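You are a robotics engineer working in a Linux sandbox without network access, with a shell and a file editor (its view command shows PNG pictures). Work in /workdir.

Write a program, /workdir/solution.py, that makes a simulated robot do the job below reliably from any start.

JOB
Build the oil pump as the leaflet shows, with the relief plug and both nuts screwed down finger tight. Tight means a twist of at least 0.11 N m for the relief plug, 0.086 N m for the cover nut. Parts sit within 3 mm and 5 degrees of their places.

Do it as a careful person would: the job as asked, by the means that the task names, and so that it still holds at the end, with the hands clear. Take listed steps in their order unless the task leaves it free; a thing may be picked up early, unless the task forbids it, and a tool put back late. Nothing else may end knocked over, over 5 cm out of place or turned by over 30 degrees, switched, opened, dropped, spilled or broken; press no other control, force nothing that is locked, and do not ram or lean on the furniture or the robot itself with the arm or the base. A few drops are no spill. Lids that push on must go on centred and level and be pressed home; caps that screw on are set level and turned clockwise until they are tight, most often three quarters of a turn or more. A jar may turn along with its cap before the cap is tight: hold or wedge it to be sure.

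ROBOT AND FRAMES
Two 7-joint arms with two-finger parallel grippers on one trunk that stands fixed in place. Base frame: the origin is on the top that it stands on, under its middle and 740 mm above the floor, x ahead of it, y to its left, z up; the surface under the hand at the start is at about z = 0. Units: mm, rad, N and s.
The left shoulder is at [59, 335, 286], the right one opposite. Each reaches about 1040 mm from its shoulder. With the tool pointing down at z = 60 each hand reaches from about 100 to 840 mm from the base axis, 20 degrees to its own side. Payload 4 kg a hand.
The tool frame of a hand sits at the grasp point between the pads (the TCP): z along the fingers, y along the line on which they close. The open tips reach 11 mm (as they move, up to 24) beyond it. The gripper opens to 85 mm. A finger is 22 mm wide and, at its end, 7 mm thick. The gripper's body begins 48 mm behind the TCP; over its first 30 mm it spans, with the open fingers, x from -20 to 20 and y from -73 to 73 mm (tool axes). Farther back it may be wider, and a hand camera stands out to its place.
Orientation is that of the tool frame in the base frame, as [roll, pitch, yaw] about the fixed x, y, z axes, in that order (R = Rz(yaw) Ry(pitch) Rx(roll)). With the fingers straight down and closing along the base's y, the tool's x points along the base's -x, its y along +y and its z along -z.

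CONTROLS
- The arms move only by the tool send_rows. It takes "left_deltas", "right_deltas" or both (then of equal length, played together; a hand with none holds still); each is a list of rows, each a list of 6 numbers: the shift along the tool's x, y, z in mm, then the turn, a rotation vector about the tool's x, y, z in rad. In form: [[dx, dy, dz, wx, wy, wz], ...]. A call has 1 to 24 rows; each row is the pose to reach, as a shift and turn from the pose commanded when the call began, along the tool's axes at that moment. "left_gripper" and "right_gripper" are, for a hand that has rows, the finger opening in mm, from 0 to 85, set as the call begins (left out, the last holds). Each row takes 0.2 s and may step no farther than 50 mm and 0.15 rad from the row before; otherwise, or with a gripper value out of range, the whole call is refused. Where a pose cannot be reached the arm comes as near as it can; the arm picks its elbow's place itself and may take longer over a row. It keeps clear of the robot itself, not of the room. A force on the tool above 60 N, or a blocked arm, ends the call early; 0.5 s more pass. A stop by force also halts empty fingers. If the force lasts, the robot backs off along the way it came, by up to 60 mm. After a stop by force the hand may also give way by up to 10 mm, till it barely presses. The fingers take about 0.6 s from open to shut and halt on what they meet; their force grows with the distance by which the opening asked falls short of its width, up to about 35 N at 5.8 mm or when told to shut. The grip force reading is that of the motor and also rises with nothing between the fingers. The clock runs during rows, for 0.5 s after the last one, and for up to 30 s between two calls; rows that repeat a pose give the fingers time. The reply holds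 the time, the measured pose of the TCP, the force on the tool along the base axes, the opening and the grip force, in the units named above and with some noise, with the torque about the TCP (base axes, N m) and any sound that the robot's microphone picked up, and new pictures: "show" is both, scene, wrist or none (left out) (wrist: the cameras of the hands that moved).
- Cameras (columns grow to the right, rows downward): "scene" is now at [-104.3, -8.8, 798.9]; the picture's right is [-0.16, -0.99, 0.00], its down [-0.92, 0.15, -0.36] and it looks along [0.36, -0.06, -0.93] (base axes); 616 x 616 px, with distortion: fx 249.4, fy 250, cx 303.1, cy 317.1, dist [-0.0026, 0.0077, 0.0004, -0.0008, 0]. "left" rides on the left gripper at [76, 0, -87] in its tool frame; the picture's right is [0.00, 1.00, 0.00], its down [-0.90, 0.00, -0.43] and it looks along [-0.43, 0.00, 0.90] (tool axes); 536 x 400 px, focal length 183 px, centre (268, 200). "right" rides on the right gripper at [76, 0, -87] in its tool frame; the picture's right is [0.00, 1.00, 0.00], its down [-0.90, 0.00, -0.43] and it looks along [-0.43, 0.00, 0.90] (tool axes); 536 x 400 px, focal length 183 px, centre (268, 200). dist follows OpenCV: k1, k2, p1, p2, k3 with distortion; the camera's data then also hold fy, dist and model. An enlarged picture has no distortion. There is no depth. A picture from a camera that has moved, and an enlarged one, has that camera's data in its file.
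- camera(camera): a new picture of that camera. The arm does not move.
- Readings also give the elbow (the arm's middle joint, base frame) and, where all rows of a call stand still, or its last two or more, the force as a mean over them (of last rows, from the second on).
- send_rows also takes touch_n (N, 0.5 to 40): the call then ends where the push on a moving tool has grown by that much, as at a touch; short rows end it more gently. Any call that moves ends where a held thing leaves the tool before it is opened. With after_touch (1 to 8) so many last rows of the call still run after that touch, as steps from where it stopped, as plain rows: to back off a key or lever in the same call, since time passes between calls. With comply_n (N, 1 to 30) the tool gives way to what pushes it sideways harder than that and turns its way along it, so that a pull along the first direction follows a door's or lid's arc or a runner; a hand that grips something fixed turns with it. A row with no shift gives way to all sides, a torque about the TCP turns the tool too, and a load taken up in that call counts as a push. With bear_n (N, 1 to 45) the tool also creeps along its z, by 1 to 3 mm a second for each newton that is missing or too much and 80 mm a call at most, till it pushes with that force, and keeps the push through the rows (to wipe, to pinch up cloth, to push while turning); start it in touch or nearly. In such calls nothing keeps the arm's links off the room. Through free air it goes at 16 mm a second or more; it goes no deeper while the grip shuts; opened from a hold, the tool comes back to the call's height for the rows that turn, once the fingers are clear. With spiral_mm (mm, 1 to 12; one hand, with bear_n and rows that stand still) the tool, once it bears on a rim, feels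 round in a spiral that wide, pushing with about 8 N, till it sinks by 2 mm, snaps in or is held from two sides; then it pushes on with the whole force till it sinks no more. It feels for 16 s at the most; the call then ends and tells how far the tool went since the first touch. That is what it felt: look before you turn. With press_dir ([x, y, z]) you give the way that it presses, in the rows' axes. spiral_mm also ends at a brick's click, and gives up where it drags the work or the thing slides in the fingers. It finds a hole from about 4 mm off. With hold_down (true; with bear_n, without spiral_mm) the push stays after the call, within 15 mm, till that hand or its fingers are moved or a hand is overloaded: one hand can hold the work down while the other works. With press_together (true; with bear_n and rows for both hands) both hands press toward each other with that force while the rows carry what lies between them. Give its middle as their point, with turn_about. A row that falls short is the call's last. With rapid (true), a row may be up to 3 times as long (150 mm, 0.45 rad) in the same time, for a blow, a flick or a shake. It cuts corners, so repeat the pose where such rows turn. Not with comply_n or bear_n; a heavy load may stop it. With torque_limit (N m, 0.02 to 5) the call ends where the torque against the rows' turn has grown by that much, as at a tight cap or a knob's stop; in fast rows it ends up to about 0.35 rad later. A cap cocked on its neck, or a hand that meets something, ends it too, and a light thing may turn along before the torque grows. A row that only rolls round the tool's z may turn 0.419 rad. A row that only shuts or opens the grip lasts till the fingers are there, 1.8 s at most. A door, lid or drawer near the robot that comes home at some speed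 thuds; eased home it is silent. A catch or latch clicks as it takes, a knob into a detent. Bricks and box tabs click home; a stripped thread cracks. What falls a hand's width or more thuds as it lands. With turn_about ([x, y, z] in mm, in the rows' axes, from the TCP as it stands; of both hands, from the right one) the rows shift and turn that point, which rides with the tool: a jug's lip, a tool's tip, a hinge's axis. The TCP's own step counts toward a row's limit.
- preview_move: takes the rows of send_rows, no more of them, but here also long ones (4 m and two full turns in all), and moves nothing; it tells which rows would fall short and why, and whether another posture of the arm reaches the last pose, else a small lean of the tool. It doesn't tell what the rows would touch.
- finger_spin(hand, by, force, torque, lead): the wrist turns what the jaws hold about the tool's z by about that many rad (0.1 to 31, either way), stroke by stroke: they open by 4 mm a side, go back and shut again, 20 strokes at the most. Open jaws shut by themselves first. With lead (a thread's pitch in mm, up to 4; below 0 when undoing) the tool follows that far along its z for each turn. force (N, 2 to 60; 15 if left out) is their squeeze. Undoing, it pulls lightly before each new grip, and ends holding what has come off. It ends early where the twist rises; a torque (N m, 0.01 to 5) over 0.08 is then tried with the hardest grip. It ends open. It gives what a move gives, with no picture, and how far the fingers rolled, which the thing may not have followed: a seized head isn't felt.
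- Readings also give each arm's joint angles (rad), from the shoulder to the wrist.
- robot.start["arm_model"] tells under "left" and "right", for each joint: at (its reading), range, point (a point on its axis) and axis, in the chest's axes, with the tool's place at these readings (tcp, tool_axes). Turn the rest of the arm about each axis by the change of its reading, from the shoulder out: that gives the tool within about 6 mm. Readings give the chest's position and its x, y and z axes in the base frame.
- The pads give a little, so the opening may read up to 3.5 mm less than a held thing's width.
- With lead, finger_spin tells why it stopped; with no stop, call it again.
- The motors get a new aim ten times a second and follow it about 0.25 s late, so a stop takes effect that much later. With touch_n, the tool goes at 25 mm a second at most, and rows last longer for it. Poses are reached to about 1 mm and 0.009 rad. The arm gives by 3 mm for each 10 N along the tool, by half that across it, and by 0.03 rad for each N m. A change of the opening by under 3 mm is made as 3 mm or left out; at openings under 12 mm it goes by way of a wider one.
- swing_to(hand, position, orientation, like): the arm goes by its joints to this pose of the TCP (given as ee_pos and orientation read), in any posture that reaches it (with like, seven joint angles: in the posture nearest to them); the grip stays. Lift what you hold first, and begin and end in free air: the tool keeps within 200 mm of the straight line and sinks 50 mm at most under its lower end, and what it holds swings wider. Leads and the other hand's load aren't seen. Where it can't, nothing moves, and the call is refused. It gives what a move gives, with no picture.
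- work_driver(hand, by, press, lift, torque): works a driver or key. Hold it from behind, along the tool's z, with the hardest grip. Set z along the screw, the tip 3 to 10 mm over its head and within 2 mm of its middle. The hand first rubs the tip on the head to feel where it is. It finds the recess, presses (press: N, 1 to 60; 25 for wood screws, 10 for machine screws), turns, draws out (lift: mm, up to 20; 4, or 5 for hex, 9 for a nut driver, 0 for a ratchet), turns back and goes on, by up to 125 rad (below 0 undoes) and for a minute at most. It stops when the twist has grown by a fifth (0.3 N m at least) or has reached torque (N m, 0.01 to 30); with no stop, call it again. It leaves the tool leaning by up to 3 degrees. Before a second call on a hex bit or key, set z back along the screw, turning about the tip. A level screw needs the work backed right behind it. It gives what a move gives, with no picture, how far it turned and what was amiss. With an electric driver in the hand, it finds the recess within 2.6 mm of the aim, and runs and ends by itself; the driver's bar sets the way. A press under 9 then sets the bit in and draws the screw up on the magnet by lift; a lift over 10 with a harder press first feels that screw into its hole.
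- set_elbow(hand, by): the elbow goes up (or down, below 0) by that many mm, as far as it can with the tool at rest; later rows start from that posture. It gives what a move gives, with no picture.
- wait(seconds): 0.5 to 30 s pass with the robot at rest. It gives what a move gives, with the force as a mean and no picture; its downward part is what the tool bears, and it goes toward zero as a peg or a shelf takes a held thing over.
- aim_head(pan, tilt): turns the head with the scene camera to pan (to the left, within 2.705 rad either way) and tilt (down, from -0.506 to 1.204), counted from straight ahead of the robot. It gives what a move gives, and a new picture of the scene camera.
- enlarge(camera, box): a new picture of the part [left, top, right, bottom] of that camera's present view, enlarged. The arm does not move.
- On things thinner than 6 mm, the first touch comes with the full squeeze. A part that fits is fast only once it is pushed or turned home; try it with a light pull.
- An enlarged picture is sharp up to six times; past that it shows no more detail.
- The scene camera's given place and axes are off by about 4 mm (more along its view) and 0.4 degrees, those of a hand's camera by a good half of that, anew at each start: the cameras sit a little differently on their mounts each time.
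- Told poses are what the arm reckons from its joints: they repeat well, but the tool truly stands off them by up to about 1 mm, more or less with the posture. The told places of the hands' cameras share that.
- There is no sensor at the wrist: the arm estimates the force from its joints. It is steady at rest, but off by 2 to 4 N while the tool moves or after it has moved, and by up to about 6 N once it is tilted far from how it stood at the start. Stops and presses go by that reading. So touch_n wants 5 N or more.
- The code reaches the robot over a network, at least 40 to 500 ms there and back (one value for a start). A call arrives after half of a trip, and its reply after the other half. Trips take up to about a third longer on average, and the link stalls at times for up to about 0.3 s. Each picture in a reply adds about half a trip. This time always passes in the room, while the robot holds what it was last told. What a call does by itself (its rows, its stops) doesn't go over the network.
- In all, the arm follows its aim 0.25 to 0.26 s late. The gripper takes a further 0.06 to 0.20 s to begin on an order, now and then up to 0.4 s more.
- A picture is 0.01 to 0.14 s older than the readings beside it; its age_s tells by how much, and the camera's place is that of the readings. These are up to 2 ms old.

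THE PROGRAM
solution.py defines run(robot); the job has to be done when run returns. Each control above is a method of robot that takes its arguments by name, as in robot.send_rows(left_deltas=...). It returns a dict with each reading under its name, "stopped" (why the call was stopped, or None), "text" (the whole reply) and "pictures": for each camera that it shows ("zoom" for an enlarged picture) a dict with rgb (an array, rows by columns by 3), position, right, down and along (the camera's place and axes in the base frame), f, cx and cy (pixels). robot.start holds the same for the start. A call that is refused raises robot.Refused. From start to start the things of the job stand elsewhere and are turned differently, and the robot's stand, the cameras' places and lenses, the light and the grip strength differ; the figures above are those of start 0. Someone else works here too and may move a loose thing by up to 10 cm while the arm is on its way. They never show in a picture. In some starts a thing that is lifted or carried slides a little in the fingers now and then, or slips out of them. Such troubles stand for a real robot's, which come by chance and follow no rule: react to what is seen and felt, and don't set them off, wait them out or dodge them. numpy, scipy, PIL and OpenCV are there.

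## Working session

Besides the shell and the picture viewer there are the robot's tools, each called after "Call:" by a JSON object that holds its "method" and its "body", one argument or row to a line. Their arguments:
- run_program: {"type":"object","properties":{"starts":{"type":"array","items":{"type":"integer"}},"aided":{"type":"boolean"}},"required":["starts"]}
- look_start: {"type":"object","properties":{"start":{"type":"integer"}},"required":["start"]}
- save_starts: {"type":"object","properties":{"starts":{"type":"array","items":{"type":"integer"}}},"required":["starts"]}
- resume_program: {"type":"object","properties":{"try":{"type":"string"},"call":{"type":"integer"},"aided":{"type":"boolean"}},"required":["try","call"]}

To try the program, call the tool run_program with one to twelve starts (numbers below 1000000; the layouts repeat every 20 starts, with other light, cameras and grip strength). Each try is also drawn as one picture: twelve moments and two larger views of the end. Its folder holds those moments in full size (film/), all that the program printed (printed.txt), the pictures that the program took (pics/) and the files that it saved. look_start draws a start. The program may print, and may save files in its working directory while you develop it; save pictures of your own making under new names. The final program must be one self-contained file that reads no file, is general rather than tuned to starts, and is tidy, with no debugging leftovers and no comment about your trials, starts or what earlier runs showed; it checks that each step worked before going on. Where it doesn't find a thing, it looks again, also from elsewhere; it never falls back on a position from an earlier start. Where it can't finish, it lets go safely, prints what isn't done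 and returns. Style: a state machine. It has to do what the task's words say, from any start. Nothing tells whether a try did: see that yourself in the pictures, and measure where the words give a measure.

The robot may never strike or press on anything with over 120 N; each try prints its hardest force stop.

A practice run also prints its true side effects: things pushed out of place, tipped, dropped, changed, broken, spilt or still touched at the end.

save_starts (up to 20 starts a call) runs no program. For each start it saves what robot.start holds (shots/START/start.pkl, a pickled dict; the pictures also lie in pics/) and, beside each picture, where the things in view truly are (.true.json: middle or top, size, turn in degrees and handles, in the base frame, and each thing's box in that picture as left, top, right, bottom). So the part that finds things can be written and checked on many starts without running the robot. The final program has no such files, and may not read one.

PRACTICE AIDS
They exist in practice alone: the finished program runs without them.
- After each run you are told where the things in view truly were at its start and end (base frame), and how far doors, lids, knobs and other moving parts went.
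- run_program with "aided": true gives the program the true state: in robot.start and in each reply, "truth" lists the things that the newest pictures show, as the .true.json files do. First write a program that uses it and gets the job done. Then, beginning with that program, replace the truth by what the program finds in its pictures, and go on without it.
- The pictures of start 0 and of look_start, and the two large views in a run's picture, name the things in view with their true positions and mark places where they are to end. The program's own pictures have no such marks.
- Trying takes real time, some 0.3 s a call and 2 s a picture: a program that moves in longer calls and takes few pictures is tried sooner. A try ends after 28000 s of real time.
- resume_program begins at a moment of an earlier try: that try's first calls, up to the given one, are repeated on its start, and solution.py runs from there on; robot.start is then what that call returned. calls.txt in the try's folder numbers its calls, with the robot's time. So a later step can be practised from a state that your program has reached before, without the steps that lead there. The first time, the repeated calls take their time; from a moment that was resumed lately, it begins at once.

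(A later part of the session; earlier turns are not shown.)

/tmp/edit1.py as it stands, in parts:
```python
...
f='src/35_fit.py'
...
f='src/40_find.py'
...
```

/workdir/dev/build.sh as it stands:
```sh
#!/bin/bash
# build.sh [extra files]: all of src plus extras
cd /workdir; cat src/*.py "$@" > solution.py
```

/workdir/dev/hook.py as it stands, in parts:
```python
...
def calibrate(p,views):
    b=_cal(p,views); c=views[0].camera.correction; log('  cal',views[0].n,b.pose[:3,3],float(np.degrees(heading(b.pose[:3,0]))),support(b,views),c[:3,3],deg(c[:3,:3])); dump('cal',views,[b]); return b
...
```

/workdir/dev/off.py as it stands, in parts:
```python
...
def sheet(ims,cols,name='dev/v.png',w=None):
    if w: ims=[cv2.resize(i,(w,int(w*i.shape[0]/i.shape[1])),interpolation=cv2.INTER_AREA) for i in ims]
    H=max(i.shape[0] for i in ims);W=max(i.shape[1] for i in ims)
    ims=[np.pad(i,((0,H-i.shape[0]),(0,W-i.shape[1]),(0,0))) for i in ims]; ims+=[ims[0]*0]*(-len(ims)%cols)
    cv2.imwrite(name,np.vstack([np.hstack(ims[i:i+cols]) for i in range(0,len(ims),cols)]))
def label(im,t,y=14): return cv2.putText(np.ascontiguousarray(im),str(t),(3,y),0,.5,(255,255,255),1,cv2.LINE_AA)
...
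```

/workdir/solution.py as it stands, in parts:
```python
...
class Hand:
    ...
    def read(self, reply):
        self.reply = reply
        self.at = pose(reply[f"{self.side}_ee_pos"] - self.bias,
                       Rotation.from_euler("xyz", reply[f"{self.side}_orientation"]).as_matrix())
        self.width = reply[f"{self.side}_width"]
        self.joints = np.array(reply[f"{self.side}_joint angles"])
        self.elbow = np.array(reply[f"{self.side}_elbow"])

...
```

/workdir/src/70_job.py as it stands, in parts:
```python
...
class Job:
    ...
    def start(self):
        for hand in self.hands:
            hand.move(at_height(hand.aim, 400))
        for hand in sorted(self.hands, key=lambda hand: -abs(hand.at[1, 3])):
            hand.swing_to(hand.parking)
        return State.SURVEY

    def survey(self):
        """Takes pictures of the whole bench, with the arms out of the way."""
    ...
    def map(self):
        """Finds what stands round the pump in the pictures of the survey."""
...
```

```bash
cd /workdir; grep -v "send\|PREVIEW" runs/044_start124/log.txt | cut -c1-190 | head -110
```

```text
   0.0 CHECK relief plug right
 565.5   in seat 0 0.90 [-0.31  0.29 -0.12] turn [ 0.32 -0.04 59.99] colour 1.00
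 565.5 FAKE not home
 565.5 CHOOSE relief plug right
 565.5   plan right seat plug [366.28  29.87  81.88] t0 lean 0.31 w 22 36.00 tips 12.10
 565.5 GRASP relief plug right
 570.3   hover 2 0.84 [-0.39  0.06 -0.21] [ 0.16  0.03 -0.15]
 577.7 UNSCREW relief plug right
 651.8    spin (-24.0, -1.5) foot [-0.36 65.9  75.58] tilt 0.42 w 32.90 -15.01 6 None [ 0.25  0.9  -1.09  1.68  0.87  1.12  2.93] [ 378. -258.  552.]
 719.7    spin (-24.0, -1.5) foot [-0.91 65.82 78.28] tilt 0.56 w 32.90 -12.57 5 None [ 0.26  0.91 -1.1   1.66  0.87  1.15  2.92] [ 379. -255.  550.]
 738.4    spin (-24.0, -1.5) foot [ 0.81 66.4  83.18] tilt 0.52 w 22.00 -3.14 2 it has come off its thread and is still held [ 0.25  0.9  -1.1   1.66  0.87  1.16  2.93] [ 377. -257.  553.]
 738.4 CARRY relief plug right
 765.6    swing right [ 0.29  0.77 -1.55  1.03  0.84  1.95  3.06] -> [-1.03 -0.07 -0.06  1.54 -0.    1.68  1.87] 6.10
 774.4 SEAT relief plug right
 774.4   in hand 3 0.81 0.74 shift [-0.5  -0.06  0.46] turn [-0.02  0.07 -0.04]
 774.4   pump 0.85 [-0.12  0.43 -0.  ] [0.16]
 788.6 SCREW relief plug right
 819.6    spin (6.283185307179586, 1.5, 0.19) foot [-0.75 66.38 75.81] tilt 0.49 w 32.90 6.28 3 None [ 1.17  0.63  0.47  1.72 -0.35  0.87 -1.96] [ 162. -103.  625.]
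 850.9    spin (6.283185307179586, 1.5, 0.19) foot [-0.2  66.61 74.12] tilt 1.01 w 32.90 6.28 3 None [ 1.18  0.63  0.47  1.73 -0.35  0.85 -1.96] [ 160. -102.  625.]
 883.6    spin (6.283185307179586, 1.5, 0.19) foot [-0.25 66.28 72.61] tilt 0.49 w 32.90 6.28 3 None [ 1.18  0.63  0.47  1.73 -0.35  0.86 -1.95] [ 162. -101.  624.]
 909.0    spin (6.283185307179586, 1.5, 0.19) foot [-0.1  64.88 72.21] tilt 0.61 w 32.90 2.58 3 the twist at the wrist rose to the torque asked for [ 0.92  0.6   0.07  1.72 -0.05  0.81 -0.83
 912.0 CHECK relief plug right
 920.5   in seat 4 0.91 [-0.11  0.25 -0.57] turn [ 0.17 -0.09 60.08] colour 1.00
 920.5 CHOOSE pump cover right
 920.5   plan left seat cover [522.56 270.43  14.  ] t0 lean 0.00 w 26 40.00 tips 10.00
 920.5 GRASP pump cover right
 930.8    swing right [-0.03 -0.15  0.79  1.56  0.11  1.69  1.72] -> [-0.89 -0.08  0.07  1.54  0.01  1.68  1.86] 3.30
 935.7   hover 6 0.87 [ 0.62 -0.64 -0.1 ] [ 0.07 -0.18 -0.15]
 940.6 CARRY pump cover left
 945.9 SEAT pump cover left
 945.9   in hand 7 0.84 0.76 shift [ 0.31 -0.18  0.56] turn [ 0.08 -0.13 -0.26]
 945.9   pump 0.76 [-0.83  0.76  0.  ] [0.06]
 957.1 CHECK pump cover left
 968.2   in seat 8 0.82 [-0.41  0.13  0.1 ] turn [-0.09 -0.12 -0.02] colour 1.00
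 968.2 CHOOSE cover nut left
 968.2   plan left STAGE nut [ 288.53 -215.95   16.  ] t0 lean 0.00 w 16.80 30.80 tips 4.00
 968.2 GRASP cover nut left
 983.9   hover 10 0.82 [-0.4  -0.12 -0.16] [ 0.4   0.2  -1.35]
 988.8 CARRY cover nut left
 991.6 SET_DOWN cover nut left
 991.6   in hand 11 0.84 0.82 shift [ 0.16 -0.11 -0.03] turn [ 0.01 -0.21 -0.03]
1017.2   spot 12 nut [ 380. -200.    6.] 2.00 -> nut [ 380.69 -200.24    6.  ] t0 0.80
1017.2 CHOOSE cover nut left
1017.2   plan left seat nut [ 380.69 -200.24    6.  ] t0 lean 0.00 w 13.10 27.10 tips 3.35
1017.2 GRASP cover nut left
1029.7   hover 15 0.81 [ 0.05  0.02 -0.07] [-0.2   0.03 -0.76]
1034.6 CARRY cover nut left
1038.8 SEAT cover nut left
1038.8   in hand 16 0.82 0.77 shift [-0.12 -0.04  0.49] turn [ 0.   -0.7   0.01]
1038.8   pump 0.71 [-0.04  0.2  -0.  ] [-0.04]
1053.4 SCREW cover nut left
1085.4    spin (6.283185307179586, 1.25, 0.15) foot [51.37 24.99 70.35] tilt 0.80 w 19.90 6.28 4 None [ 0.48  0.69 -0.69  1.81  0.58  0.86  1.  ] [298. 213. 613.]
1117.3    spin (6.283185307179586, 1.25, 0.15) foot [51.35 24.85 69.06] tilt 1.20 w 19.90 6.28 4 None [ 0.52  0.68 -0.64  1.81  0.56  0.84  1.02] [290. 207. 616.]
1149.3    spin (6.283185307179586, 1.25, 0.15) foot [51.36 24.5  67.66] tilt 1.57 w 19.90 6.28 4 None [ 0.54  0.68 -0.62  1.8   0.54  0.85  1.04] [288. 202. 616.]
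1182.2    spin (6.283185307179586, 1.25, 0.15) foot [51.86 24.81 67.15] tilt 0.69 w 19.90 6.28 4 None [ 0.53  0.68 -0.62  1.81  0.53  0.83  1.06] [288. 205. 617.]
1214.0    spin (6.283185307179586, 1.25, 0.15) foot [51.89 24.42 65.96] tilt 1.00 w 19.90 6.28 4 None [ 0.53  0.67 -0.61  1.82  0.53  0.82  1.05] [286. 204. 617.]
1239.3    spin (6.283185307179586, 1.25, 0.15) foot [51.22 23.51 65.55] tilt 0.92 w 19.90 2.77 4 the twist at the wrist rose to the torque asked for [ 0.75  0.61 -0.27  1.81  0.24  0.76  0.0
1241.7 CHECK cover nut left
1250.3   in seat 17 0.86 [0.04 0.19 0.05] turn [  0.23   0.06 -10.2 ] colour 1.00
1250.3 FAKE not home
1250.3 CHOOSE cover nut left
1250.3   plan left seat nut [324.15 -22.44  71.04] t0 lean 0.23 w 13.10 27.10 tips 3.35
1250.3 GRASP cover nut left
1263.4   hover 19 0.85 [-0.22  0.11  0.02] [0.01 0.11 0.43]
1270.6 UNSCREW cover nut left
1344.4    spin (-24.0, -1.25) foot [52.06 23.73 68.37] tilt 0.78 w 19.90 -15.53 6 None [ 1.48  0.7   0.87  1.86 -0.7   0.91 -3.07] [ 92.  55. 603.]
1411.7    spin (-24.0, -1.25) foot [52.29 24.39 71.07] tilt 0.61 w 19.90 -12.57 5 None [ 1.51  0.72  0.92  1.86 -0.72  0.93 -3.06] [ 85.  51. 600.]
1476.3    spin (-24.0, -1.25) foot [52.39 24.41 78.37] tilt 1.01 w 12.90 -12.57 5 it has come off its thread and is still held [ 1.56  0.74  1.01  1.86 -0.77  0.97 -3.  ] [ 70.  44. 594.]
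1476.3 CARRY cover nut left
1516.2    swing left [ 1.72  0.67  1.7   1.24 -0.73  1.89 -3.06] -> [-0.89 -0.08  0.07  1.54  0.01  1.68  1.86] 15.00
1523.7 SEAT cover nut left
1523.7   in hand 20 0.77 0.53 shift [0.12 0.04 0.99] turn [-0.01 -0.38 -0.13]
1523.7   pump 0.68 [ 0.22  0.28 -0.  ] [-0.09]
1537.9 SCREW cover nut left
1569.2    spin (6.283185307179586, 1.25, 0.15) foot [51.71 24.21 69.08] tilt 0.40 w 19.90 6.28 3 None [-1.72 -0.71 -2.31  1.81 -0.64  0.91  2.6 ] [ 87.  53. 602.]
1599.9    spin (6.283185307179586, 1.25, 0.15) foot [52.05 23.73 68.18] tilt 0.83 w 19.90 6.28 3 None [-1.68 -0.73 -2.25  1.82 -0.7   0.93  2.65] [ 76.  45. 595.]
1630.7    spin (6.283185307179586, 1.25, 0.15) foot [51.9  24.46 66.98] tilt 1.10 w 19.90 6.28 3 None [-1.68 -0.73 -2.25  1.83 -0.7   0.92  2.66] [ 76.  45. 595.]
1661.4    spin (6.283185307179586, 1.25, 0.15) foot [51.81 24.99 65.68] tilt 1.08 w 19.90 6.28 3 None [-1.7  -0.73 -2.26  1.83 -0.7   0.91  2.67] [ 79.  47. 597.]
1693.8    spin (6.283185307179586, 1.25, 0.15) foot [51.97 23.85 64.58] tilt 0.69 w 19.90 6.28 3 None [-1.69 -0.74 -2.25  1.82 -0.7   0.93  2.66] [ 78.  42. 593.]
1718.5    spin (6.283185307179586, 1.25, 0.15) foot [51.71 24.06 64.18] tilt 1.13 w 19.90 3.00 3 the twist at the wrist rose to the torque asked for [-1.58 -0.85 -2.03  1.8  -0.86  1.06  1.8
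1720.8 CHECK cover nut left
1729.6   in seat 21 0.83 [-0.24  0.18 -0.08] turn [ 0.19 -0.11 49.83] colour 0.89
1729.6 CHOOSE cover nut left
1729.6   plan left STAGE nut [321.   100.08  18.  ] t0 lean 15.00 w 13.10 27.10 tips 3.52
1729.6 GRASP cover nut left
1742.3   hover 23 0.88 [ 0.12  0.17 -0.06] [ 0.03  0.28 -1.73]
1747.0 CARRY cover nut left
1750.8 SET_DOWN cover nut left
1750.8   in hand 24 0.79 0.71 shift [-0.08 -0.04  0.62] turn [ 0.   -0.18 -0.02]
1770.3   spot 25 nut [420. 200.   6.] 2.00 -> nut [420.47 199.93   6.  ] t0 0.79
1770.3 CHOOSE cover nut left
1770.3   plan left seat nut [420.47 199.93   6.  ] t0 lean 0.00 w 13.10 27.10 tips 3.35
1770.3 GRASP cover nut left
1784.0   hover 28 0.80 [-0.22  0.06 -0.11] [-0.3   0.06 -0.33]
1788.8 CARRY cover nut left
1793.0 SEAT cover nut left
1793.0   in hand 29 0.68 0.67 shift [0.04 0.1  0.07] turn [ 0.   -0.16 -0.06]
1793.0   pump 0.56 [0.15 0.29 0.  ] [0.01]
1807.5 SCREW cover nut left
1838.7    spin (6.283185307179586, 1.25, 0.15) foot [-52.43 -23.7   70.33] tilt 0.35 w 19.90 6.28 3 None [-1.57 -0.63 -2.04  2.16 -0.79  0.83  1.97] [ 44.  77. 622.]
1869.1    spin (6.283185307179586, 1.25, 0.15) foot [-52.16 -23.71  69.03] tilt 0.92 w 19.90 6.28 3 None [-1.56 -0.63 -2.04  2.17 -0.79  0.81  1.97] [ 42.  77. 622.]
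1900.0    spin (6.283185307179586, 1.25, 0.15) foot [-52.71 -23.65  68.14] tilt 1.32 w 19.90 6.28 3 None [-1.55 -0.64 -2.04  2.17 -0.79  0.81  1.97] [ 40.  76. 621.]
1932.8    spin (6.283185307179586, 1.25, 0.15) foot [-52.43 -23.75  66.13] tilt 0.56 w 19.90 6.28 3 None [-1.58 -0.63 -2.07  2.17 -0.78  0.81  1.98] [ 48.  78. 623.]
1963.8    spin (6.283185307179586, 1.25, 0.15) foot [-52.43 -23.71  65.23] tilt 0.89 w 19.90 6.28 3 None [-1.58 -0.63 -2.07  2.18 -0.79  0.79  1.98] [ 47.  79. 624.]
1988.9    spin (6.283185307179586, 1.25, 0.15) foot [-52.34 -24.14  64.63] tilt 0.74 w 19.90 2.58 3 the twist at the wrist rose to the torque asked for [-1.46 -0.84 -1.77  2.16 -0.98  1.04  
1991.2 CHECK cover nut left
2000.0   in seat 30 0.83 [-0.19 -0.   -0.27] turn [ -0.03   0.24 -11.3 ] colour 1.00
2000.0 FINISH  left
2007.3    swing left [-1.08 -0.08 -0.09  1.54 -0.01  1.68  1.89] -> [-0.92 -0.08  0.04  1.54 -0.    1.68  1.86] 1.60
```

View /workdir/runs/044_start124/film.png

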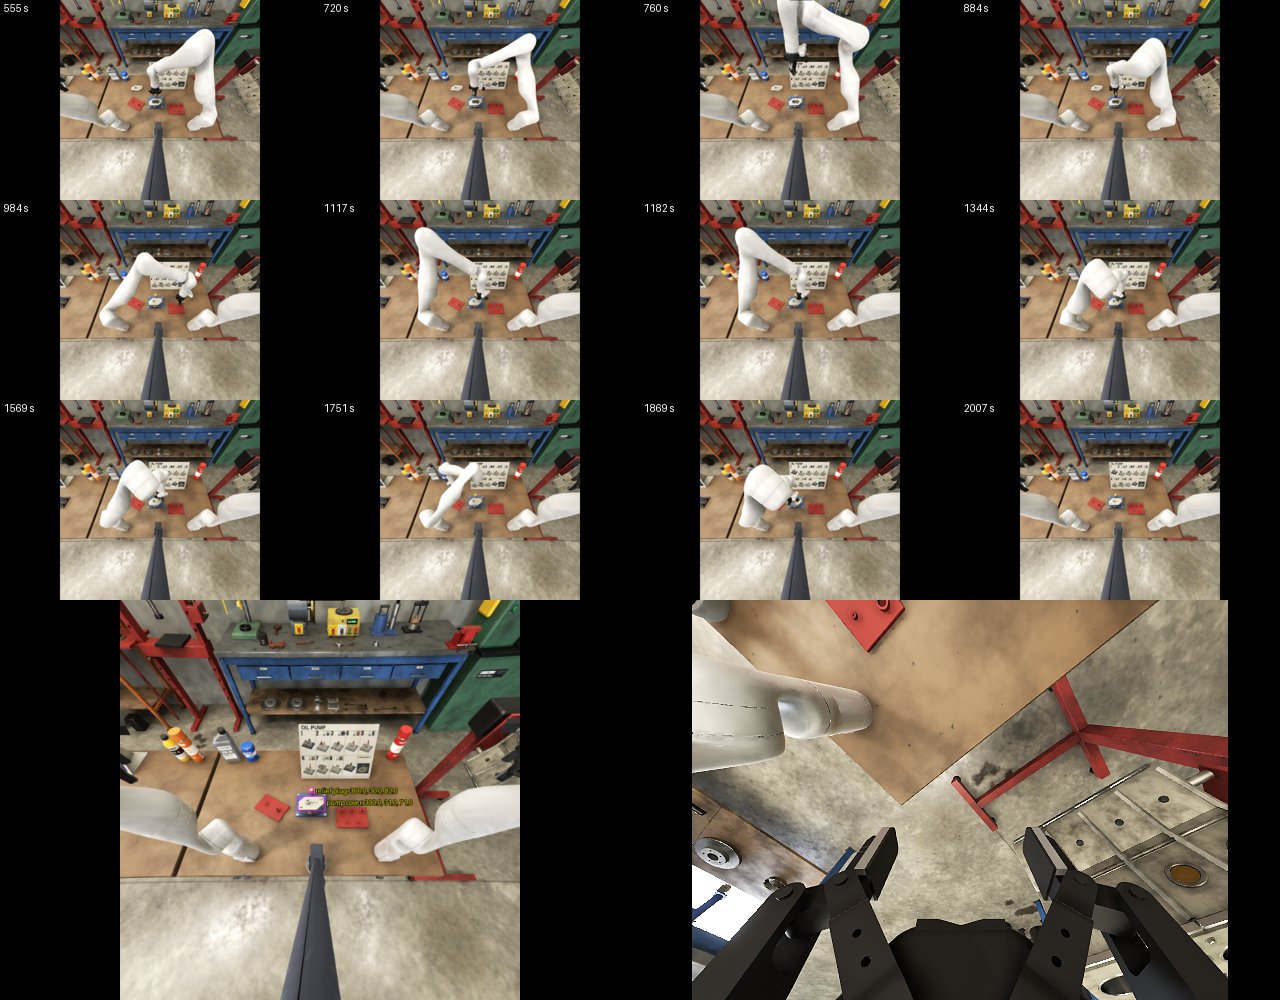

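```bash
cd /workdir && dev/build.sh && python -c "import ast;ast.parse(open('solution.py').read())" && grep -c "hook\|pickle\|open(" solution.py; tail -4 solution.py; md5sum solution.py; cp solution.py dev/final_a.py
```

```text
0


def run(robot):
    Job(robot).run()
102f68f5d80c8dc46f7f8835341a3716  solution.py
```

Call:
{"method": "run_program", "body": {
  "starts": [142,143,145,149,150,151,152,153,154,155,156,158]
}}

```text
start 142: the program ran to its end; ended at 1968 s after 658 calls; force stops 0; side effects: none; picture: runs/045_start142/film.png
truly, at the start (base frame, mm): drive gear middle [266.0, -237.0, 55.0], turned 78.0 degrees; idler gear middle [184.0, -84.0, 23.0], turned 99.0 degrees; relief plunger middle [445.0, -118.0, 10.0], turned 62.0 degrees; pump cover middle [393.0, 22.0, 14.0], turned -136.0 degrees; relief plug middle [312.0, -374.0, 21.0], turned 102.0 degrees; cover nut middle [397.0, -286.0, 6.0], turned 116.0 degrees; cover nut middle [432.0, -384.0, 6.0], turned 102.0 degrees; leaflet middle [613.0, -266.0, 133.0], turned -87.0 degrees; brake cleaner can middle [680.0, -700.0, 108.0], turned -70.0 degrees; relief valve holder middle [246.0, -416.0, 11.0], turned -107.0 degrees; oil filter middle [680.0, 230.0, 55.0], turned -90.0 degrees
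truly, at the end (base frame, mm): drive gear middle [300.0, -153.0, 61.0], turned 88.0 degrees; idler gear middle [300.0, -187.0, 45.0], turned 72.0 degrees; relief plunger middle [366.0, -170.0, 28.0], turned -121.0 degrees; pump cover middle [299.0, -170.0, 71.0], turned -90.0 degrees; relief plug middle [366.0, -170.0, 82.0], turned 136.0 degrees; cover nut middle [276.0, -118.0, 71.0], turned 139.0 degrees; cover nut middle [324.0, -222.0, 71.0], turned 124.0 degrees; relief valve holder middle [246.0, -416.0, 11.0], turned -107.0 degrees
Trouble: the right hand was stopped on its way: stopped in row 4 (right hand): the held thing left the tool; the commanded pose is now the measured one
Trouble: the right hand was stopped on its way: stopped in row 16 (right hand): the held thing left the tool; the commanded pose is now the measured one
Trouble: the left hand was stopped on its way: stopped in row 10 (left hand): the held thing left the tool; the commanded pose is now the measured one
The pump is built.

start 143: the program ran to its end; ended at 1385 s after 466 calls; force stops 0; side effects: none; picture: runs/045_start143/film.png
truly, at the start (base frame, mm): drive gear middle [221.0, -193.0, 43.0], turned 60.0 degrees; idler gear middle [147.0, -58.0, 13.0], turned -161.0 degrees; relief plunger middle [426.0, -181.0, 10.0], turned 152.0 degrees; relief spring middle [353.0, -147.0, 28.0], turned -82.0 degrees; pump cover middle [422.0, 90.0, 14.0], turned 39.0 degrees; relief plug middle [375.0, -204.0, 23.0], turned -40.0 degrees; cover nut middle [361.0, -68.0, 6.0], turned -52.0 degrees; cover nut middle [196.0, -443.0, 6.0], turned -34.0 degrees; leaflet middle [594.0, -357.0, 133.0], turned -82.0 degrees; oil filter middle [680.0, 230.0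, 55.0], turned -90.0 degrees; relief valve holder middle [295.0, -385.0, 11.0], turned -90.0 degrees; engine oil bottle middle [670.0, 350.0, 112.0], turned -82.0 degrees; brake cleaner can middle [680.0, -700.0, 108.0], turned -70.0 degrees
truly, at the end (base frame, mm): drive gear middle [300.0, -153.0, 61.0], turned 54.0 degrees; relief plunger middle [366.0, -170.0, 28.0], turned 149.0 degrees; relief spring middle [366.0, -170.0, 54.0], turned 8.0 degrees; pump cover middle [299.0, -169.0, 71.0], turned -90.0 degrees; relief plug middle [366.0, -170.0, 82.0], turned -42.0 degrees; cover nut middle [324.0, -222.0, 71.0], turned -69.0 degrees; cover nut middle [276.0, -118.0, 71.0], turned 93.0 degrees
Trouble: there is no way to take the relief spring as it lies
Trouble: the cover nut is not where it was
Trouble: the cover nut is not where it was
The pump is built.

start 145: the program ran to its end; ended at 746 s after 448 calls; force stops 0; side effects: none; picture: runs/045_start145/film.png
truly, at the start (base frame, mm): drive gear middle [194.0, 212.0, 43.0], turned 122.0 degrees; idler gear middle [449.0, 31.0, 13.0], turned -117.0 degrees; relief plunger middle [175.0, -175.0, 10.0], turned -55.0 degrees; relief spring middle [228.0, 107.0, 6.0], turned 89.0 degrees; pump cover middle [570.0, 285.0, 14.0], turned 57.0 degrees; relief plug middle [218.0, 5.0, 11.0], turned -88.0 degrees; cover nut middle [295.0, -52.0, 18.0], turned 135.0 degrees; cover nut middle [361.0, -70.0, 8.0], turned -8.0 degrees; leaflet middle [610.0, -99.0, 133.0], turned -92.0 degrees; relief valve holder middle [295.0, -185.0, 11.0], turned -90.0 degrees; engine oil bottle middle [670.0, 550.0, 112.0], turned -82.0 degrees; oil filter middle [680.0, 430.0, 55.0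], turned -90.0 degrees; pump gear holder middle [295.0, 245.0, 13.0], turned -90.0 degrees
truly, at the end (base frame, mm): drive gear middle [194.0, 212.0, 43.0], turned 122.0 degrees; idler gear middle [449.0, 31.0, 13.0], turned -117.0 degrees; relief plunger middle [175.0, -175.0, 10.0], turned -55.0 degrees; relief spring middle [228.0, 107.0, 6.0], turned 89.0 degrees; pump cover middle [570.0, 285.0, 14.0], turned 57.0 degrees; relief plug middle [218.0, 5.0, 11.0], turned -88.0 degrees; cover nut middle [295.0, -52.0, 18.0], turned 135.0 degrees; cover nut middle [361.0, -70.0, 8.0], turned -8.0 degrees
Trouble: the right camera does not make out the pump
Trouble: the right camera does not make out the pump
Trouble: the right camera does not make out the pump
Trouble: the right camera does not make out the pump
Trouble: the right camera does not make out the pump
Trouble: the right camera does not make out the pump
Trouble: the right camera does not make out the pump
Trouble: the right camera does not make out the pump
Trouble: the right camera does not make out the pump
Trouble: the right camera does not make out the pump
Trouble: the right camera does not make out the pump
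Trouble: the right camera does not make out the pump
Trouble: the right camera does not make out the pump
Trouble: the right camera does not make out the pump
Trouble: the right camera does not make out the pump
Trouble: the right camera does not make out the pump
Trouble: the right camera does not make out the pump
Not done: drive gear, idler gear, relief plunger, relief spring, relief plug, pump cover, cover nut, cover nut.

start 149: the program ran to its end; ended at 1611 s after 518 calls; force stops 0; side effects: none; picture: runs/045_start149/film.png
truly, at the start (base frame, mm): drive gear middle [334.0, 230.0, 43.0], turned 134.0 degrees; idler gear middle [380.0, 400.0, 13.0], turned -82.0 degrees; relief plunger middle [76.0, 44.0, 10.0], turned -158.0 degrees; relief spring middle [315.0, 120.0, 16.0], turned 11.0 degrees; pump cover middle [351.0, 531.0, 14.0], turned 111.0 degrees; relief plug middle [266.0, 176.0, 23.0], turned 68.0 degrees; cover nut middle [100.0, 199.0, 8.0], turned 114.0 degrees; cover nut middle [284.0, -79.0, 6.0], turned -172.0 degrees; oil filter middle [580.0, 630.0, 55.0], turned -90.0 degrees; leaflet middle [496.0, 120.0, 133.0], turned -93.0 degrees; engine oil bottle middle [570.0, 750.0, 112.0], turned -82.0 degrees; relief valve holder middle [195.0, 15.0, 11.0], turned -90.0 degrees; pump gear holder middle [195.0, 445.0, 13.0], turned -90.0 degrees; brake cleaner can middle [580.0, -300.0, 108.0], turned -70.0 degrees
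truly, at the end (base frame, mm): drive gear middle [200.0, 247.0, 61.0], turned -146.0 degrees; idler gear middle [200.0, 213.0, 45.0], turned -124.0 degrees; relief spring middle [266.0, 230.0, 55.0], turned 120.0 degrees; pump cover middle [199.0, 230.0, 71.0], turned -90.0 degrees; relief plug middle [266.0, 230.0, 82.0], turned 78.0 degrees; cover nut middle [176.0, 282.0, 71.0], turned 35.0 degrees; cover nut middle [224.0, 178.0, 71.0], turned -143.0 degrees; pump gear holder middle [195.0, 445.0, 13.0], turned -90.0 degrees
Trouble: the relief plunger is not home
Trouble: the relief spring is not home
Trouble: the cover nut is not where it was
The pump is built.

start 150: the program ran to its end; ended at 1136 s after 366 calls; force stops 0; side effects: none; picture: runs/045_start150/film.png
truly, at the start (base frame, mm): drive gear middle [322.0, 161.0, 53.0], turned -27.0 degrees; idler gear middle [194.0, 133.0, 13.0], turned -117.0 degrees; relief plunger middle [457.0, -179.0, 10.0], turned -162.0 degrees; relief spring middle [199.0, -150.0, 16.0], turned 178.0 degrees; pump cover middle [601.0, 189.0, 14.0], turned 25.0 degrees; relief plug middle [307.0, -181.0, 11.0], turned -104.0 degrees; cover nut middle [458.0, -122.0, 6.0], turned -113.0 degrees; cover nut middle [361.0, -130.0, 18.0], turned -144.0 degrees; leaflet middle [624.0, -165.0, 133.0], turned -87.0 degrees; relief valve holder middle [295.0, -285.0, 11.0], turned -90.0 degrees; pump gear holder middle [297.0, 151.0, 13.0], turned -85.0 degrees; oil filter middle [680.0, 330.0, 55.0], turned -90.0 degrees
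truly, at the end (base frame, mm): drive gear middle [300.0, -53.0, 61.0], turned -36.0 degrees; idler gear middle [300.0, -87.0, 45.0], turned -162.0 degrees; relief plunger middle [366.0, -70.0, 28.0], turned -151.0 degrees; relief spring middle [366.0, -70.0, 54.0], turned 148.0 degrees; pump cover middle [300.0, -70.0, 71.0], turned -90.0 degrees; relief plug middle [366.0, -70.0, 82.0], turned -74.0 degrees; cover nut middle [324.0, -122.0, 71.0], turned -112.0 degrees; cover nut middle [276.0, -18.0, 71.0], turned -158.0 degrees
Trouble: the relief plunger is not where it was
The pump is built.

start 151: the program ran to its end; ended at 1226 s after 404 calls; force stops 0; side effects: none; picture: runs/045_start151/film.png
truly, at the start (base frame, mm): drive gear middle [508.0, 480.0, 43.0], turned -105.0 degrees; idler gear middle [392.0, 167.0, 19.0], turned 72.0 degrees; relief plunger middle [252.0, 348.0, 10.0], turned -73.0 degrees; relief spring middle [199.0, 60.0, 16.0], turned 90.0 degrees; pump cover middle [662.0, 195.0, 14.0], turned 63.0 degrees; relief plug middle [152.0, 191.0, 21.0], turned 45.0 degrees; cover nut middle [438.0, 245.0, 8.0], turned 131.0 degrees; cover nut middle [188.0, 1.0, 6.0], turned -162.0 degrees; leaflet middle [426.0, -66.0, 133.0], turned -142.0 degrees; pump gear holder middle [411.0, 452.0, 13.0], turned -150.0 degrees; relief valve holder middle [87.0, 148.0, 11.0], turned -149.0 degrees
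truly, at the end (base frame, mm): drive gear middle [316.0, 245.0, 61.0], turned -137.0 degrees; idler gear middle [292.0, 221.0, 45.0], turned 102.0 degrees; relief plunger middle [350.0, 187.0, 28.0], turned -113.0 degrees; relief spring middle [351.0, 187.0, 54.0], turned 130.0 degrees; pump cover middle [305.0, 233.0, 71.0], turned -135.0 degrees; relief plug middle [351.0, 187.0, 82.0], turned 30.0 degrees; cover nut middle [324.0, 287.0, 71.0], turned 123.0 degrees; cover nut middle [284.0, 180.0, 71.0], turned -130.0 degrees; brake cleaner can middle [198.0, -410.0, 108.0], turned -115.0 degrees
The pump is built.

start 152: the program ran to its end; ended at 1170 s after 361 calls; force stops 0; side effects: none; picture: runs/045_start152/film.png
truly, at the start (base frame, mm): drive gear middle [184.0, 423.0, 43.0], turned 47.0 degrees; idler gear middle [474.0, 201.0, 13.0], turned 158.0 degrees; relief plunger middle [391.0, -201.0, 10.0], turned -116.0 degrees; relief spring middle [428.0, 30.0, 16.0], turned 164.0 degrees; pump cover middle [486.0, 366.0, 14.0], turned 158.0 degrees; relief plug middle [318.0, -188.0, 11.0], turned -68.0 degrees; cover nut middle [203.0, -149.0, 6.0], turned 102.0 degrees; cover nut middle [182.0, -45.0, 6.0], turned -123.0 degrees; oil filter middle [680.0, 530.0, 55.0], turned -90.0 degrees; engine oil bottle middle [670.0, 650.0, 112.0], turned -82.0 degrees; leaflet middle [561.0, -88.0, 133.0], turned -88.0 degrees; pump gear holder middle [297.0, 370.0, 13.0], turned -57.0 degrees; relief valve holder middle [298.0, -87.0, 11.0], turned -93.0 degrees
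truly, at the end (base frame, mm): drive gear middle [300.0, 147.0, 61.0], turned 23.0 degrees; idler gear middle [300.0, 113.0, 45.0], turned 174.0 degrees; pump cover middle [300.0, 130.0, 71.0], turned -90.0 degrees; relief plug middle [366.0, 130.0, 82.0], turned -43.0 degrees; cover nut middle [276.0, 182.0, 71.0], turned 123.0 degrees
Trouble: the fingers did not close on the cover nut
The pump is built.

start 153: the program ran to its end; ended at 1445 s after 485 calls; force stops 0; side effects: none; picture: runs/045_start153/film.png
truly, at the start (base frame, mm): drive gear middle [152.0, -219.0, 43.0], turned -173.0 degrees; idler gear middle [194.0, -56.0, 13.0], turned 77.0 degrees; relief plunger middle [226.0, -254.0, 10.0], turned -6.0 degrees; relief spring middle [446.0, -417.0, 26.0], turned 129.0 degrees; pump cover middle [180.0, 133.0, 14.0], turned -163.0 degrees; relief plug middle [614.0, -417.0, 11.0], turned -71.0 degrees; cover nut middle [336.0, -260.0, 18.0], turned -147.0 degrees; cover nut middle [582.0, -391.0, 6.0], turned 34.0 degrees; relief valve holder middle [416.0, -413.0, 11.0], turned -11.0 degrees; leaflet middle [653.0, -117.0, 133.0], turned -37.0 degrees
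truly, at the end (base frame, mm): drive gear middle [320.0, -179.0, 61.0], turned -149.0 degrees; idler gear middle [344.0, -203.0, 45.0], turned 42.0 degrees; relief plunger middle [379.0, -144.0, 28.0], turned -14.0 degrees; relief spring middle [379.0, -144.0, 54.0], turned 156.0 degrees; pump cover middle [331.0, -191.0, 71.0], turned -45.0 degrees; relief plug middle [379.0, -144.0, 82.0], turned -28.0 degrees; cover nut middle [279.0, -171.0, 71.0], turned -86.0 degrees; cover nut middle [386.0, -211.0, 71.0], turned 50.0 degrees; engine oil bottle middle [226.0, 438.0, 112.0], turned -37.0 degrees; copper grease can middle [64.0, 601.0, 108.0], turned -60.0 degrees; brake fluid bottle middle [0.0, 679.0, 88.0], turned -45.0 degrees; oil filter middle [318.0, 361.0, 55.0], turned -45.0 degrees
Trouble: the idler gear is not where it was
Trouble: the right hand was stopped on its way: stopped in row 4 (right hand): the held thing left the tool; the commanded pose is now the measured one
The pump is built.

start 154: the program ran to its end; ended at 1314 s after 377 calls; force stops 0; side effects: none; picture: runs/045_start154/film.png
truly, at the start (base frame, mm): drive gear middle [349.0, 157.0, 43.0], turned -169.0 degrees; idler gear middle [313.0, 421.0, 23.0], turned -153.0 degrees; relief plunger middle [80.0, 101.0, 10.0], turned 99.0 degrees; relief spring middle [188.0, -32.0, 16.0], turned 103.0 degrees; pump cover middle [438.0, 399.0, 14.0], turned -7.0 degrees; relief plug middle [145.0, 35.0, 11.0], turned 19.0 degrees; cover nut middle [190.0, 229.0, 6.0], turned 91.0 degrees; cover nut middle [340.0, -30.0, 16.0], turned -64.0 degrees; engine oil bottle middle [620.0, 650.0, 112.0], turned -82.0 degrees; leaflet middle [556.0, -102.0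, 133.0], turned -93.0 degrees; oil filter middle [630.0, 530.0, 55.0], turned -90.0 degrees; relief valve holder middle [316.0, -97.0, 11.0], turned -110.0 degrees; copper grease can middle [620.0, 880.0, 108.0], turned -105.0 degrees; pump gear holder middle [282.0, 346.0, 13.0], turned -95.0 degrees
truly, at the end (base frame, mm): drive gear middle [250.0, 147.0, 61.0], turned -165.0 degrees; idler gear middle [250.0, 113.0, 45.0], turned 111.0 degrees; pump cover middle [251.0, 129.0, 71.0], turned -90.0 degrees; relief plug middle [316.0, 130.0, 82.0], turned 1.0 degrees; cover nut middle [226.0, 182.0, 71.0], turned 95.0 degrees; cover nut middle [274.0, 78.0, 71.0], turned -26.0 degrees
Trouble: the cover nut is not home
The pump is built.

start 155: the program ran to its end; ended at 1167 s after 589 calls; force stops 0; side effects: none; picture: runs/045_start155/film.png
truly, at the start (base frame, mm): drive gear middle [348.0, 113.0, 55.0], turned 140.0 degrees; idler gear middle [193.0, 271.0, 13.0], turned -149.0 degrees; relief plunger middle [214.0, 15.0, 10.0], turned -145.0 degrees; relief spring middle [273.0, -27.0, 28.0], turned -60.0 degrees; pump cover middle [544.0, 296.0, 14.0], turned 162.0 degrees; relief plug middle [508.0, -169.0, 11.0], turned -99.0 degrees; cover nut middle [437.0, -226.0, 18.0], turned 86.0 degrees; cover nut middle [360.0, 5.0, 18.0], turned 161.0 degrees; pump gear holder middle [295.0, 245.0, 13.0], turned -90.0 degrees; leaflet middle [627.0, -119.0, 133.0], turned -90.0 degrees; oil filter middle [680.0, 430.0, 55.0], turned -90.0 degrees; relief valve holder middle [408.0, -216.0, 11.0], turned -69.0 degrees; engine oil bottle middle [670.0, 550.0, 112.0], turned -82.0 degrees
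truly, at the end (base frame, mm): drive gear middle [300.0, 47.0, 61.0], turned 129.0 degrees; idler gear middle [300.0, 13.0, 45.0], turned 176.0 degrees; relief plunger middle [221.0, -201.0, 7.0], turned 91.0 degrees; relief spring middle [273.0, -27.0, 28.0], turned -60.0 degrees; pump cover middle [544.0, 296.0, 14.0], turned 162.0 degrees; relief plug middle [508.0, -169.0, 11.0], turned -99.0 degrees; cover nut middle [437.0, -226.0, 18.0], turned 86.0 degrees
Trouble: the right hand was stopped on its way: stopped in row 4 (right hand): the held thing left the tool; the commanded pose is now the measured one
Trouble: there is no way to take the relief plunger as it lies
Not done: relief plunger, relief spring, relief plug, pump cover, cover nut, cover nut.

start 156: the program ran to its end; ended at 1107 s after 489 calls; force stops 0; side effects: none; picture: runs/045_start156/film.png
truly, at the start (base frame, mm): drive gear middle [227.0, 210.0, 43.0], turned -17.0 degrees; idler gear middle [447.0, 163.0, 13.0], turned 107.0 degrees; relief plunger middle [351.0, -4.0, 10.0], turned 133.0 degrees; relief spring middle [382.0, -228.0, 16.0], turned -163.0 degrees; pump cover middle [517.0, 304.0, 14.0], turned -153.0 degrees; relief plug middle [226.0, -160.0, 11.0], turned -77.0 degrees; cover nut middle [140.0, -93.0, 16.0], turned -94.0 degrees; cover nut middle [222.0, 156.0, 6.0], turned 8.0 degrees; leaflet middle [595.0, -70.0, 133.0], turned -92.0 degrees; relief valve holder middle [184.0, -67.0, 11.0], turned -67.0 degrees; pump gear holder middle [295.0, 345.0, 13.0], turned -90.0 degrees; oil filter middle [680.0, 530.0, 55.0], turned -90.0 degrees; engine oil bottle middle [670.0, 650.0, 112.0], turned -82.0 degrees
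truly, at the end (base frame, mm): drive gear middle [300.0, 147.0, 61.0], turned -19.0 degrees; idler gear middle [300.0, 113.0, 45.0], turned 109.0 degrees; relief plunger middle [351.0, -4.0, 10.0], turned 133.0 degrees; relief spring middle [382.0, -228.0, 16.0], turned -163.0 degrees; pump cover middle [517.0, 304.0, 14.0], turned -153.0 degrees; relief plug middle [226.0, -160.0, 11.0], turned -77.0 degrees; cover nut middle [140.0, -93.0, 16.0], turned -94.0 degrees; cover nut middle [222.0, 156.0, 6.0], turned 8.0 degrees
Trouble: the right hand was stopped on its way: stopped in row 15 (right hand): the held thing left the tool; the commanded pose is now the measured one
Not done: idler gear, relief plunger, relief spring, relief plug, pump cover, cover nut, cover nut.

start 158: the program ran to its end; ended at 1351 s after 425 calls; force stops 0; side effects: none; picture: runs/045_start158/film.png
truly, at the start (base frame, mm): drive gear middle [348.0, 402.0, 19.0], turned -92.0 degrees; idler gear middle [253.0, 477.0, 23.0], turned -123.0 degrees; relief plunger middle [355.0, 305.0, 10.0], turned 72.0 degrees; relief spring middle [199.0, -113.0, 6.0], turned -10.0 degrees; pump cover middle [421.0, 462.0, 14.0], turned -102.0 degrees; relief plug middle [327.0, 237.0, 23.0], turned -1.0 degrees; cover nut middle [378.0, 206.0, 6.0], turned 29.0 degrees; cover nut middle [253.0, -156.0, 6.0], turned -34.0 degrees; leaflet middle [552.0, 143.0, 133.0], turned -84.0 degrees; engine oil bottle middle [620.0, 700.0, 112.0], turned -82.0 degrees; oil filter middle [630.0, 580.0, 55.0], turned -90.0 degrees; relief valve holder middle [164.0, -3.0, 11.0], turned -100.0 degrees; pump gear holder middle [217.0, 423.0, 13.0], turned -83.0 degrees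; copper grease can middle [620.0, 930.0, 108.0], turned -105.0 degrees
truly, at the end (base frame, mm): drive gear middle [250.0, 197.0, 61.0], turned -135.0 degrees; idler gear middle [250.0, 163.0, 45.0], turned 154.0 degrees; relief plunger middle [316.0, 180.0, 28.0], turned 35.0 degrees; pump cover middle [250.0, 180.0, 71.0], turned -90.0 degrees; relief plug middle [316.0, 180.0, 82.0], turned 1.0 degrees; cover nut middle [226.0, 232.0, 71.0], turned 50.0 degrees; cover nut middle [274.0, 128.0, 71.0], turned -24.0 degrees; pump gear holder middle [217.0, 423.0, 13.0], turned -83.0 degrees
Trouble: the left hand was stopped on its way: stopped in row 10 (left hand): the held thing left the tool; the commanded pose is now the measured one
The pump is built.
```

```bash
cd /workdir; ls runs/045_start145/pics | head -30; ls runs/045_start145/pics | wc -l; python - <<'E'
exec(open('dev/off.py').read())
fs=sorted(glob.glob('runs/045_start145/pics/*zoom*.png'))
print(len(fs))
sheet([label(cv2.imread(f),f.split('/')[-1]) for f in fs[7:17]],4,w=400)
E
```

```text
000_left.json
000_left.png
000_right.json
000_right.png
000_scene.json
000_scene.png
006_scene.json
006_scene.png
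007_zoom.json
007_zoom.png
008_zoom.json
008_zoom.png
009_zoom.json
009_zoom.png
010_zoom.json
010_zoom.png
011_zoom.json
011_zoom.png
012_zoom.json
012_zoom.png
013_zoom.json
013_zoom.png
017_zoom.json
017_zoom.png
021_zoom.json
021_zoom.png
026_zoom.json
026_zoom.png
031_zoom.json
031_zoom.png
458
209
```

View /workdir/dev/v.png

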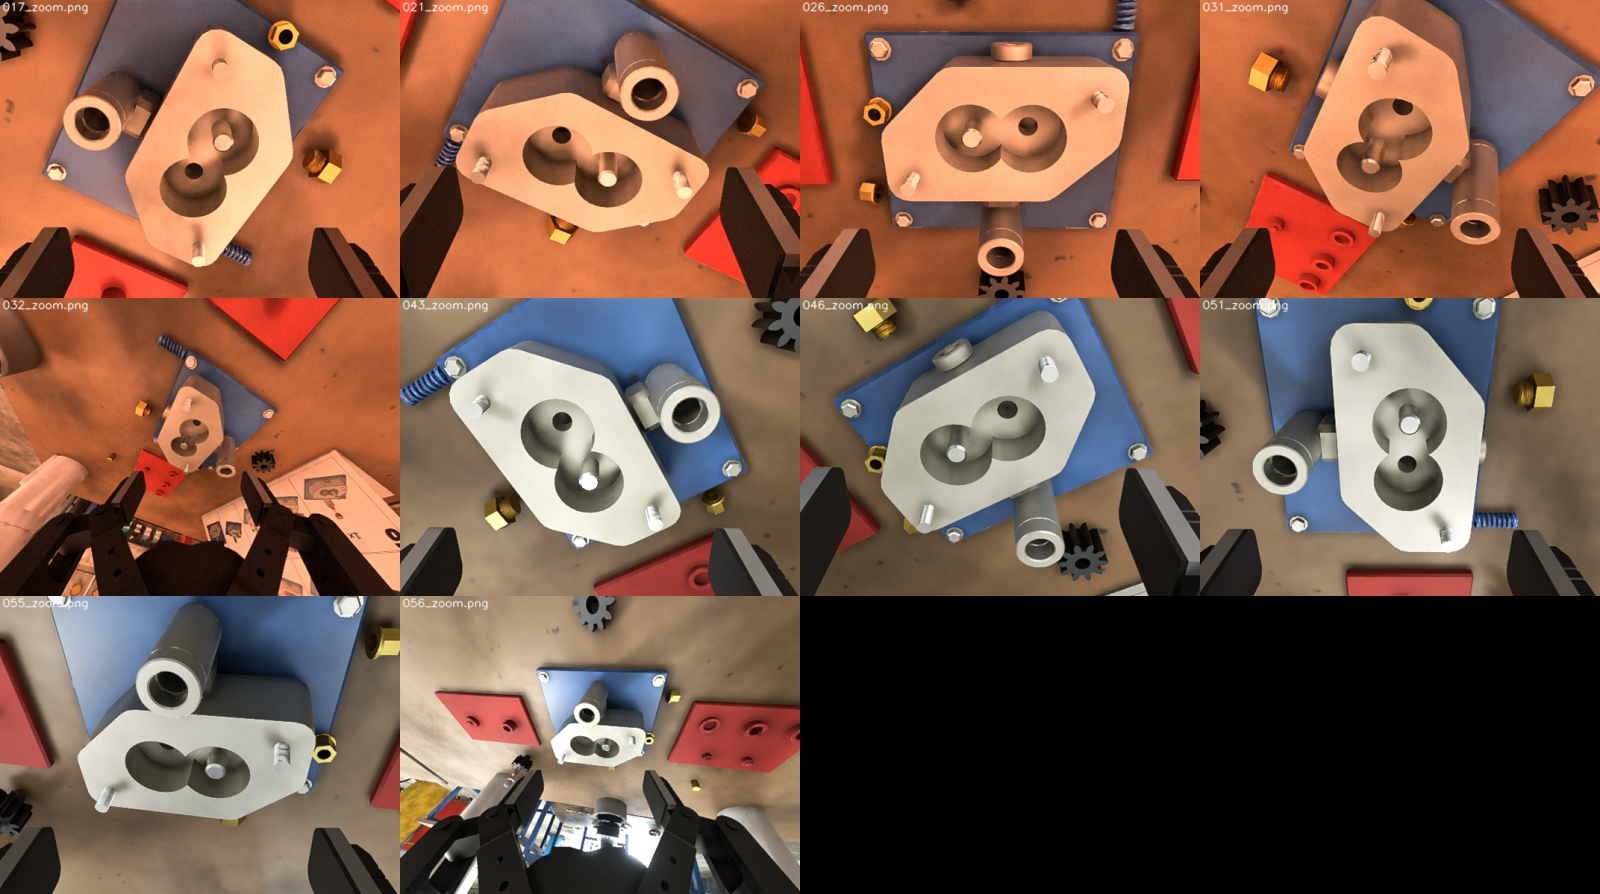

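```bash
cd /workdir && cat > /tmp/exp.py <<'E'
def experiment(job):
    job.start(); job.survey(); job.map()
    try: job.calibrate()
    except Trouble as t: print(t)
    print(job.hands[1].bias)
E
dev/build.sh dev/hook.py /tmp/exp.py; cat runs/045_start145/pics/043_zoom.json; grep -v preview runs/045_start155/calls.txt | tail -3; ls runs/045_start155/pics/*.png | wc -l
```

```text
{"position": [350.7, 95.2, 240.8], "right": [0.8657, -0.5006, -0.005], "down": [-0.45, -0.7824, 0.4306], "along": [-0.2194, -0.3705, -0.9025], "f": 466.3, "cx": 268.0, "cy": 234.4, "age_s": 0.04}587 1156.3 s send_rows
588 1159.7 s send_rows
589 1166.6 s swing_to
153
```

Call:
{"method": "run_program", "body": {
  "starts": [145]
}}

```text
start 145: the program ran to its end; ended at 83 s after 43 calls; force stops 0; side effects: none; picture: runs/046_start145/film.png
truly, at the start (base frame, mm): drive gear middle [194.0, 212.0, 43.0], turned 122.0 degrees; idler gear middle [449.0, 31.0, 13.0], turned -117.0 degrees; relief plunger middle [175.0, -175.0, 10.0], turned -55.0 degrees; relief spring middle [228.0, 107.0, 6.0], turned 89.0 degrees; pump cover middle [570.0, 285.0, 14.0], turned 57.0 degrees; relief plug middle [218.0, 5.0, 11.0], turned -88.0 degrees; cover nut middle [295.0, -52.0, 18.0], turned 135.0 degrees; cover nut middle [361.0, -70.0, 8.0], turned -8.0 degrees; leaflet middle [610.0, -99.0, 133.0], turned -92.0 degrees; relief valve holder middle [295.0, -185.0, 11.0], turned -90.0 degrees; engine oil bottle middle [670.0, 550.0, 112.0], turned -82.0 degrees; oil filter middle [680.0, 430.0, 55.0], turned -90.0 degrees; pump gear holder middle [295.0, 245.0, 13.0], turned -90.0 degrees
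truly, at the end (base frame, mm): drive gear middle [194.0, 212.0, 43.0], turned 122.0 degrees; idler gear middle [449.0, 31.0, 13.0], turned -117.0 degrees; relief plunger middle [175.0, -175.0, 10.0], turned -55.0 degrees; relief spring middle [228.0, 107.0, 6.0], turned 89.0 degrees; pump cover middle [570.0, 285.0, 14.0], turned 57.0 degrees; relief plug middle [218.0, 5.0, 11.0], turned -88.0 degrees; cover nut middle [295.0, -52.0, 18.0], turned 135.0 degrees; cover nut middle [361.0, -70.0, 8.0], turned -8.0 degrees; pump gear holder middle [295.0, 245.0, 13.0], turned -90.0 degrees; relief valve holder middle [295.0, -185.0, 11.0], turned -90.0 degrees; leaflet middle [610.0, -99.0, 133.0], turned -92.0 degrees
the right camera does not make out the pump
[0. 0. 0.]
clock 83 views 17 real 79
```

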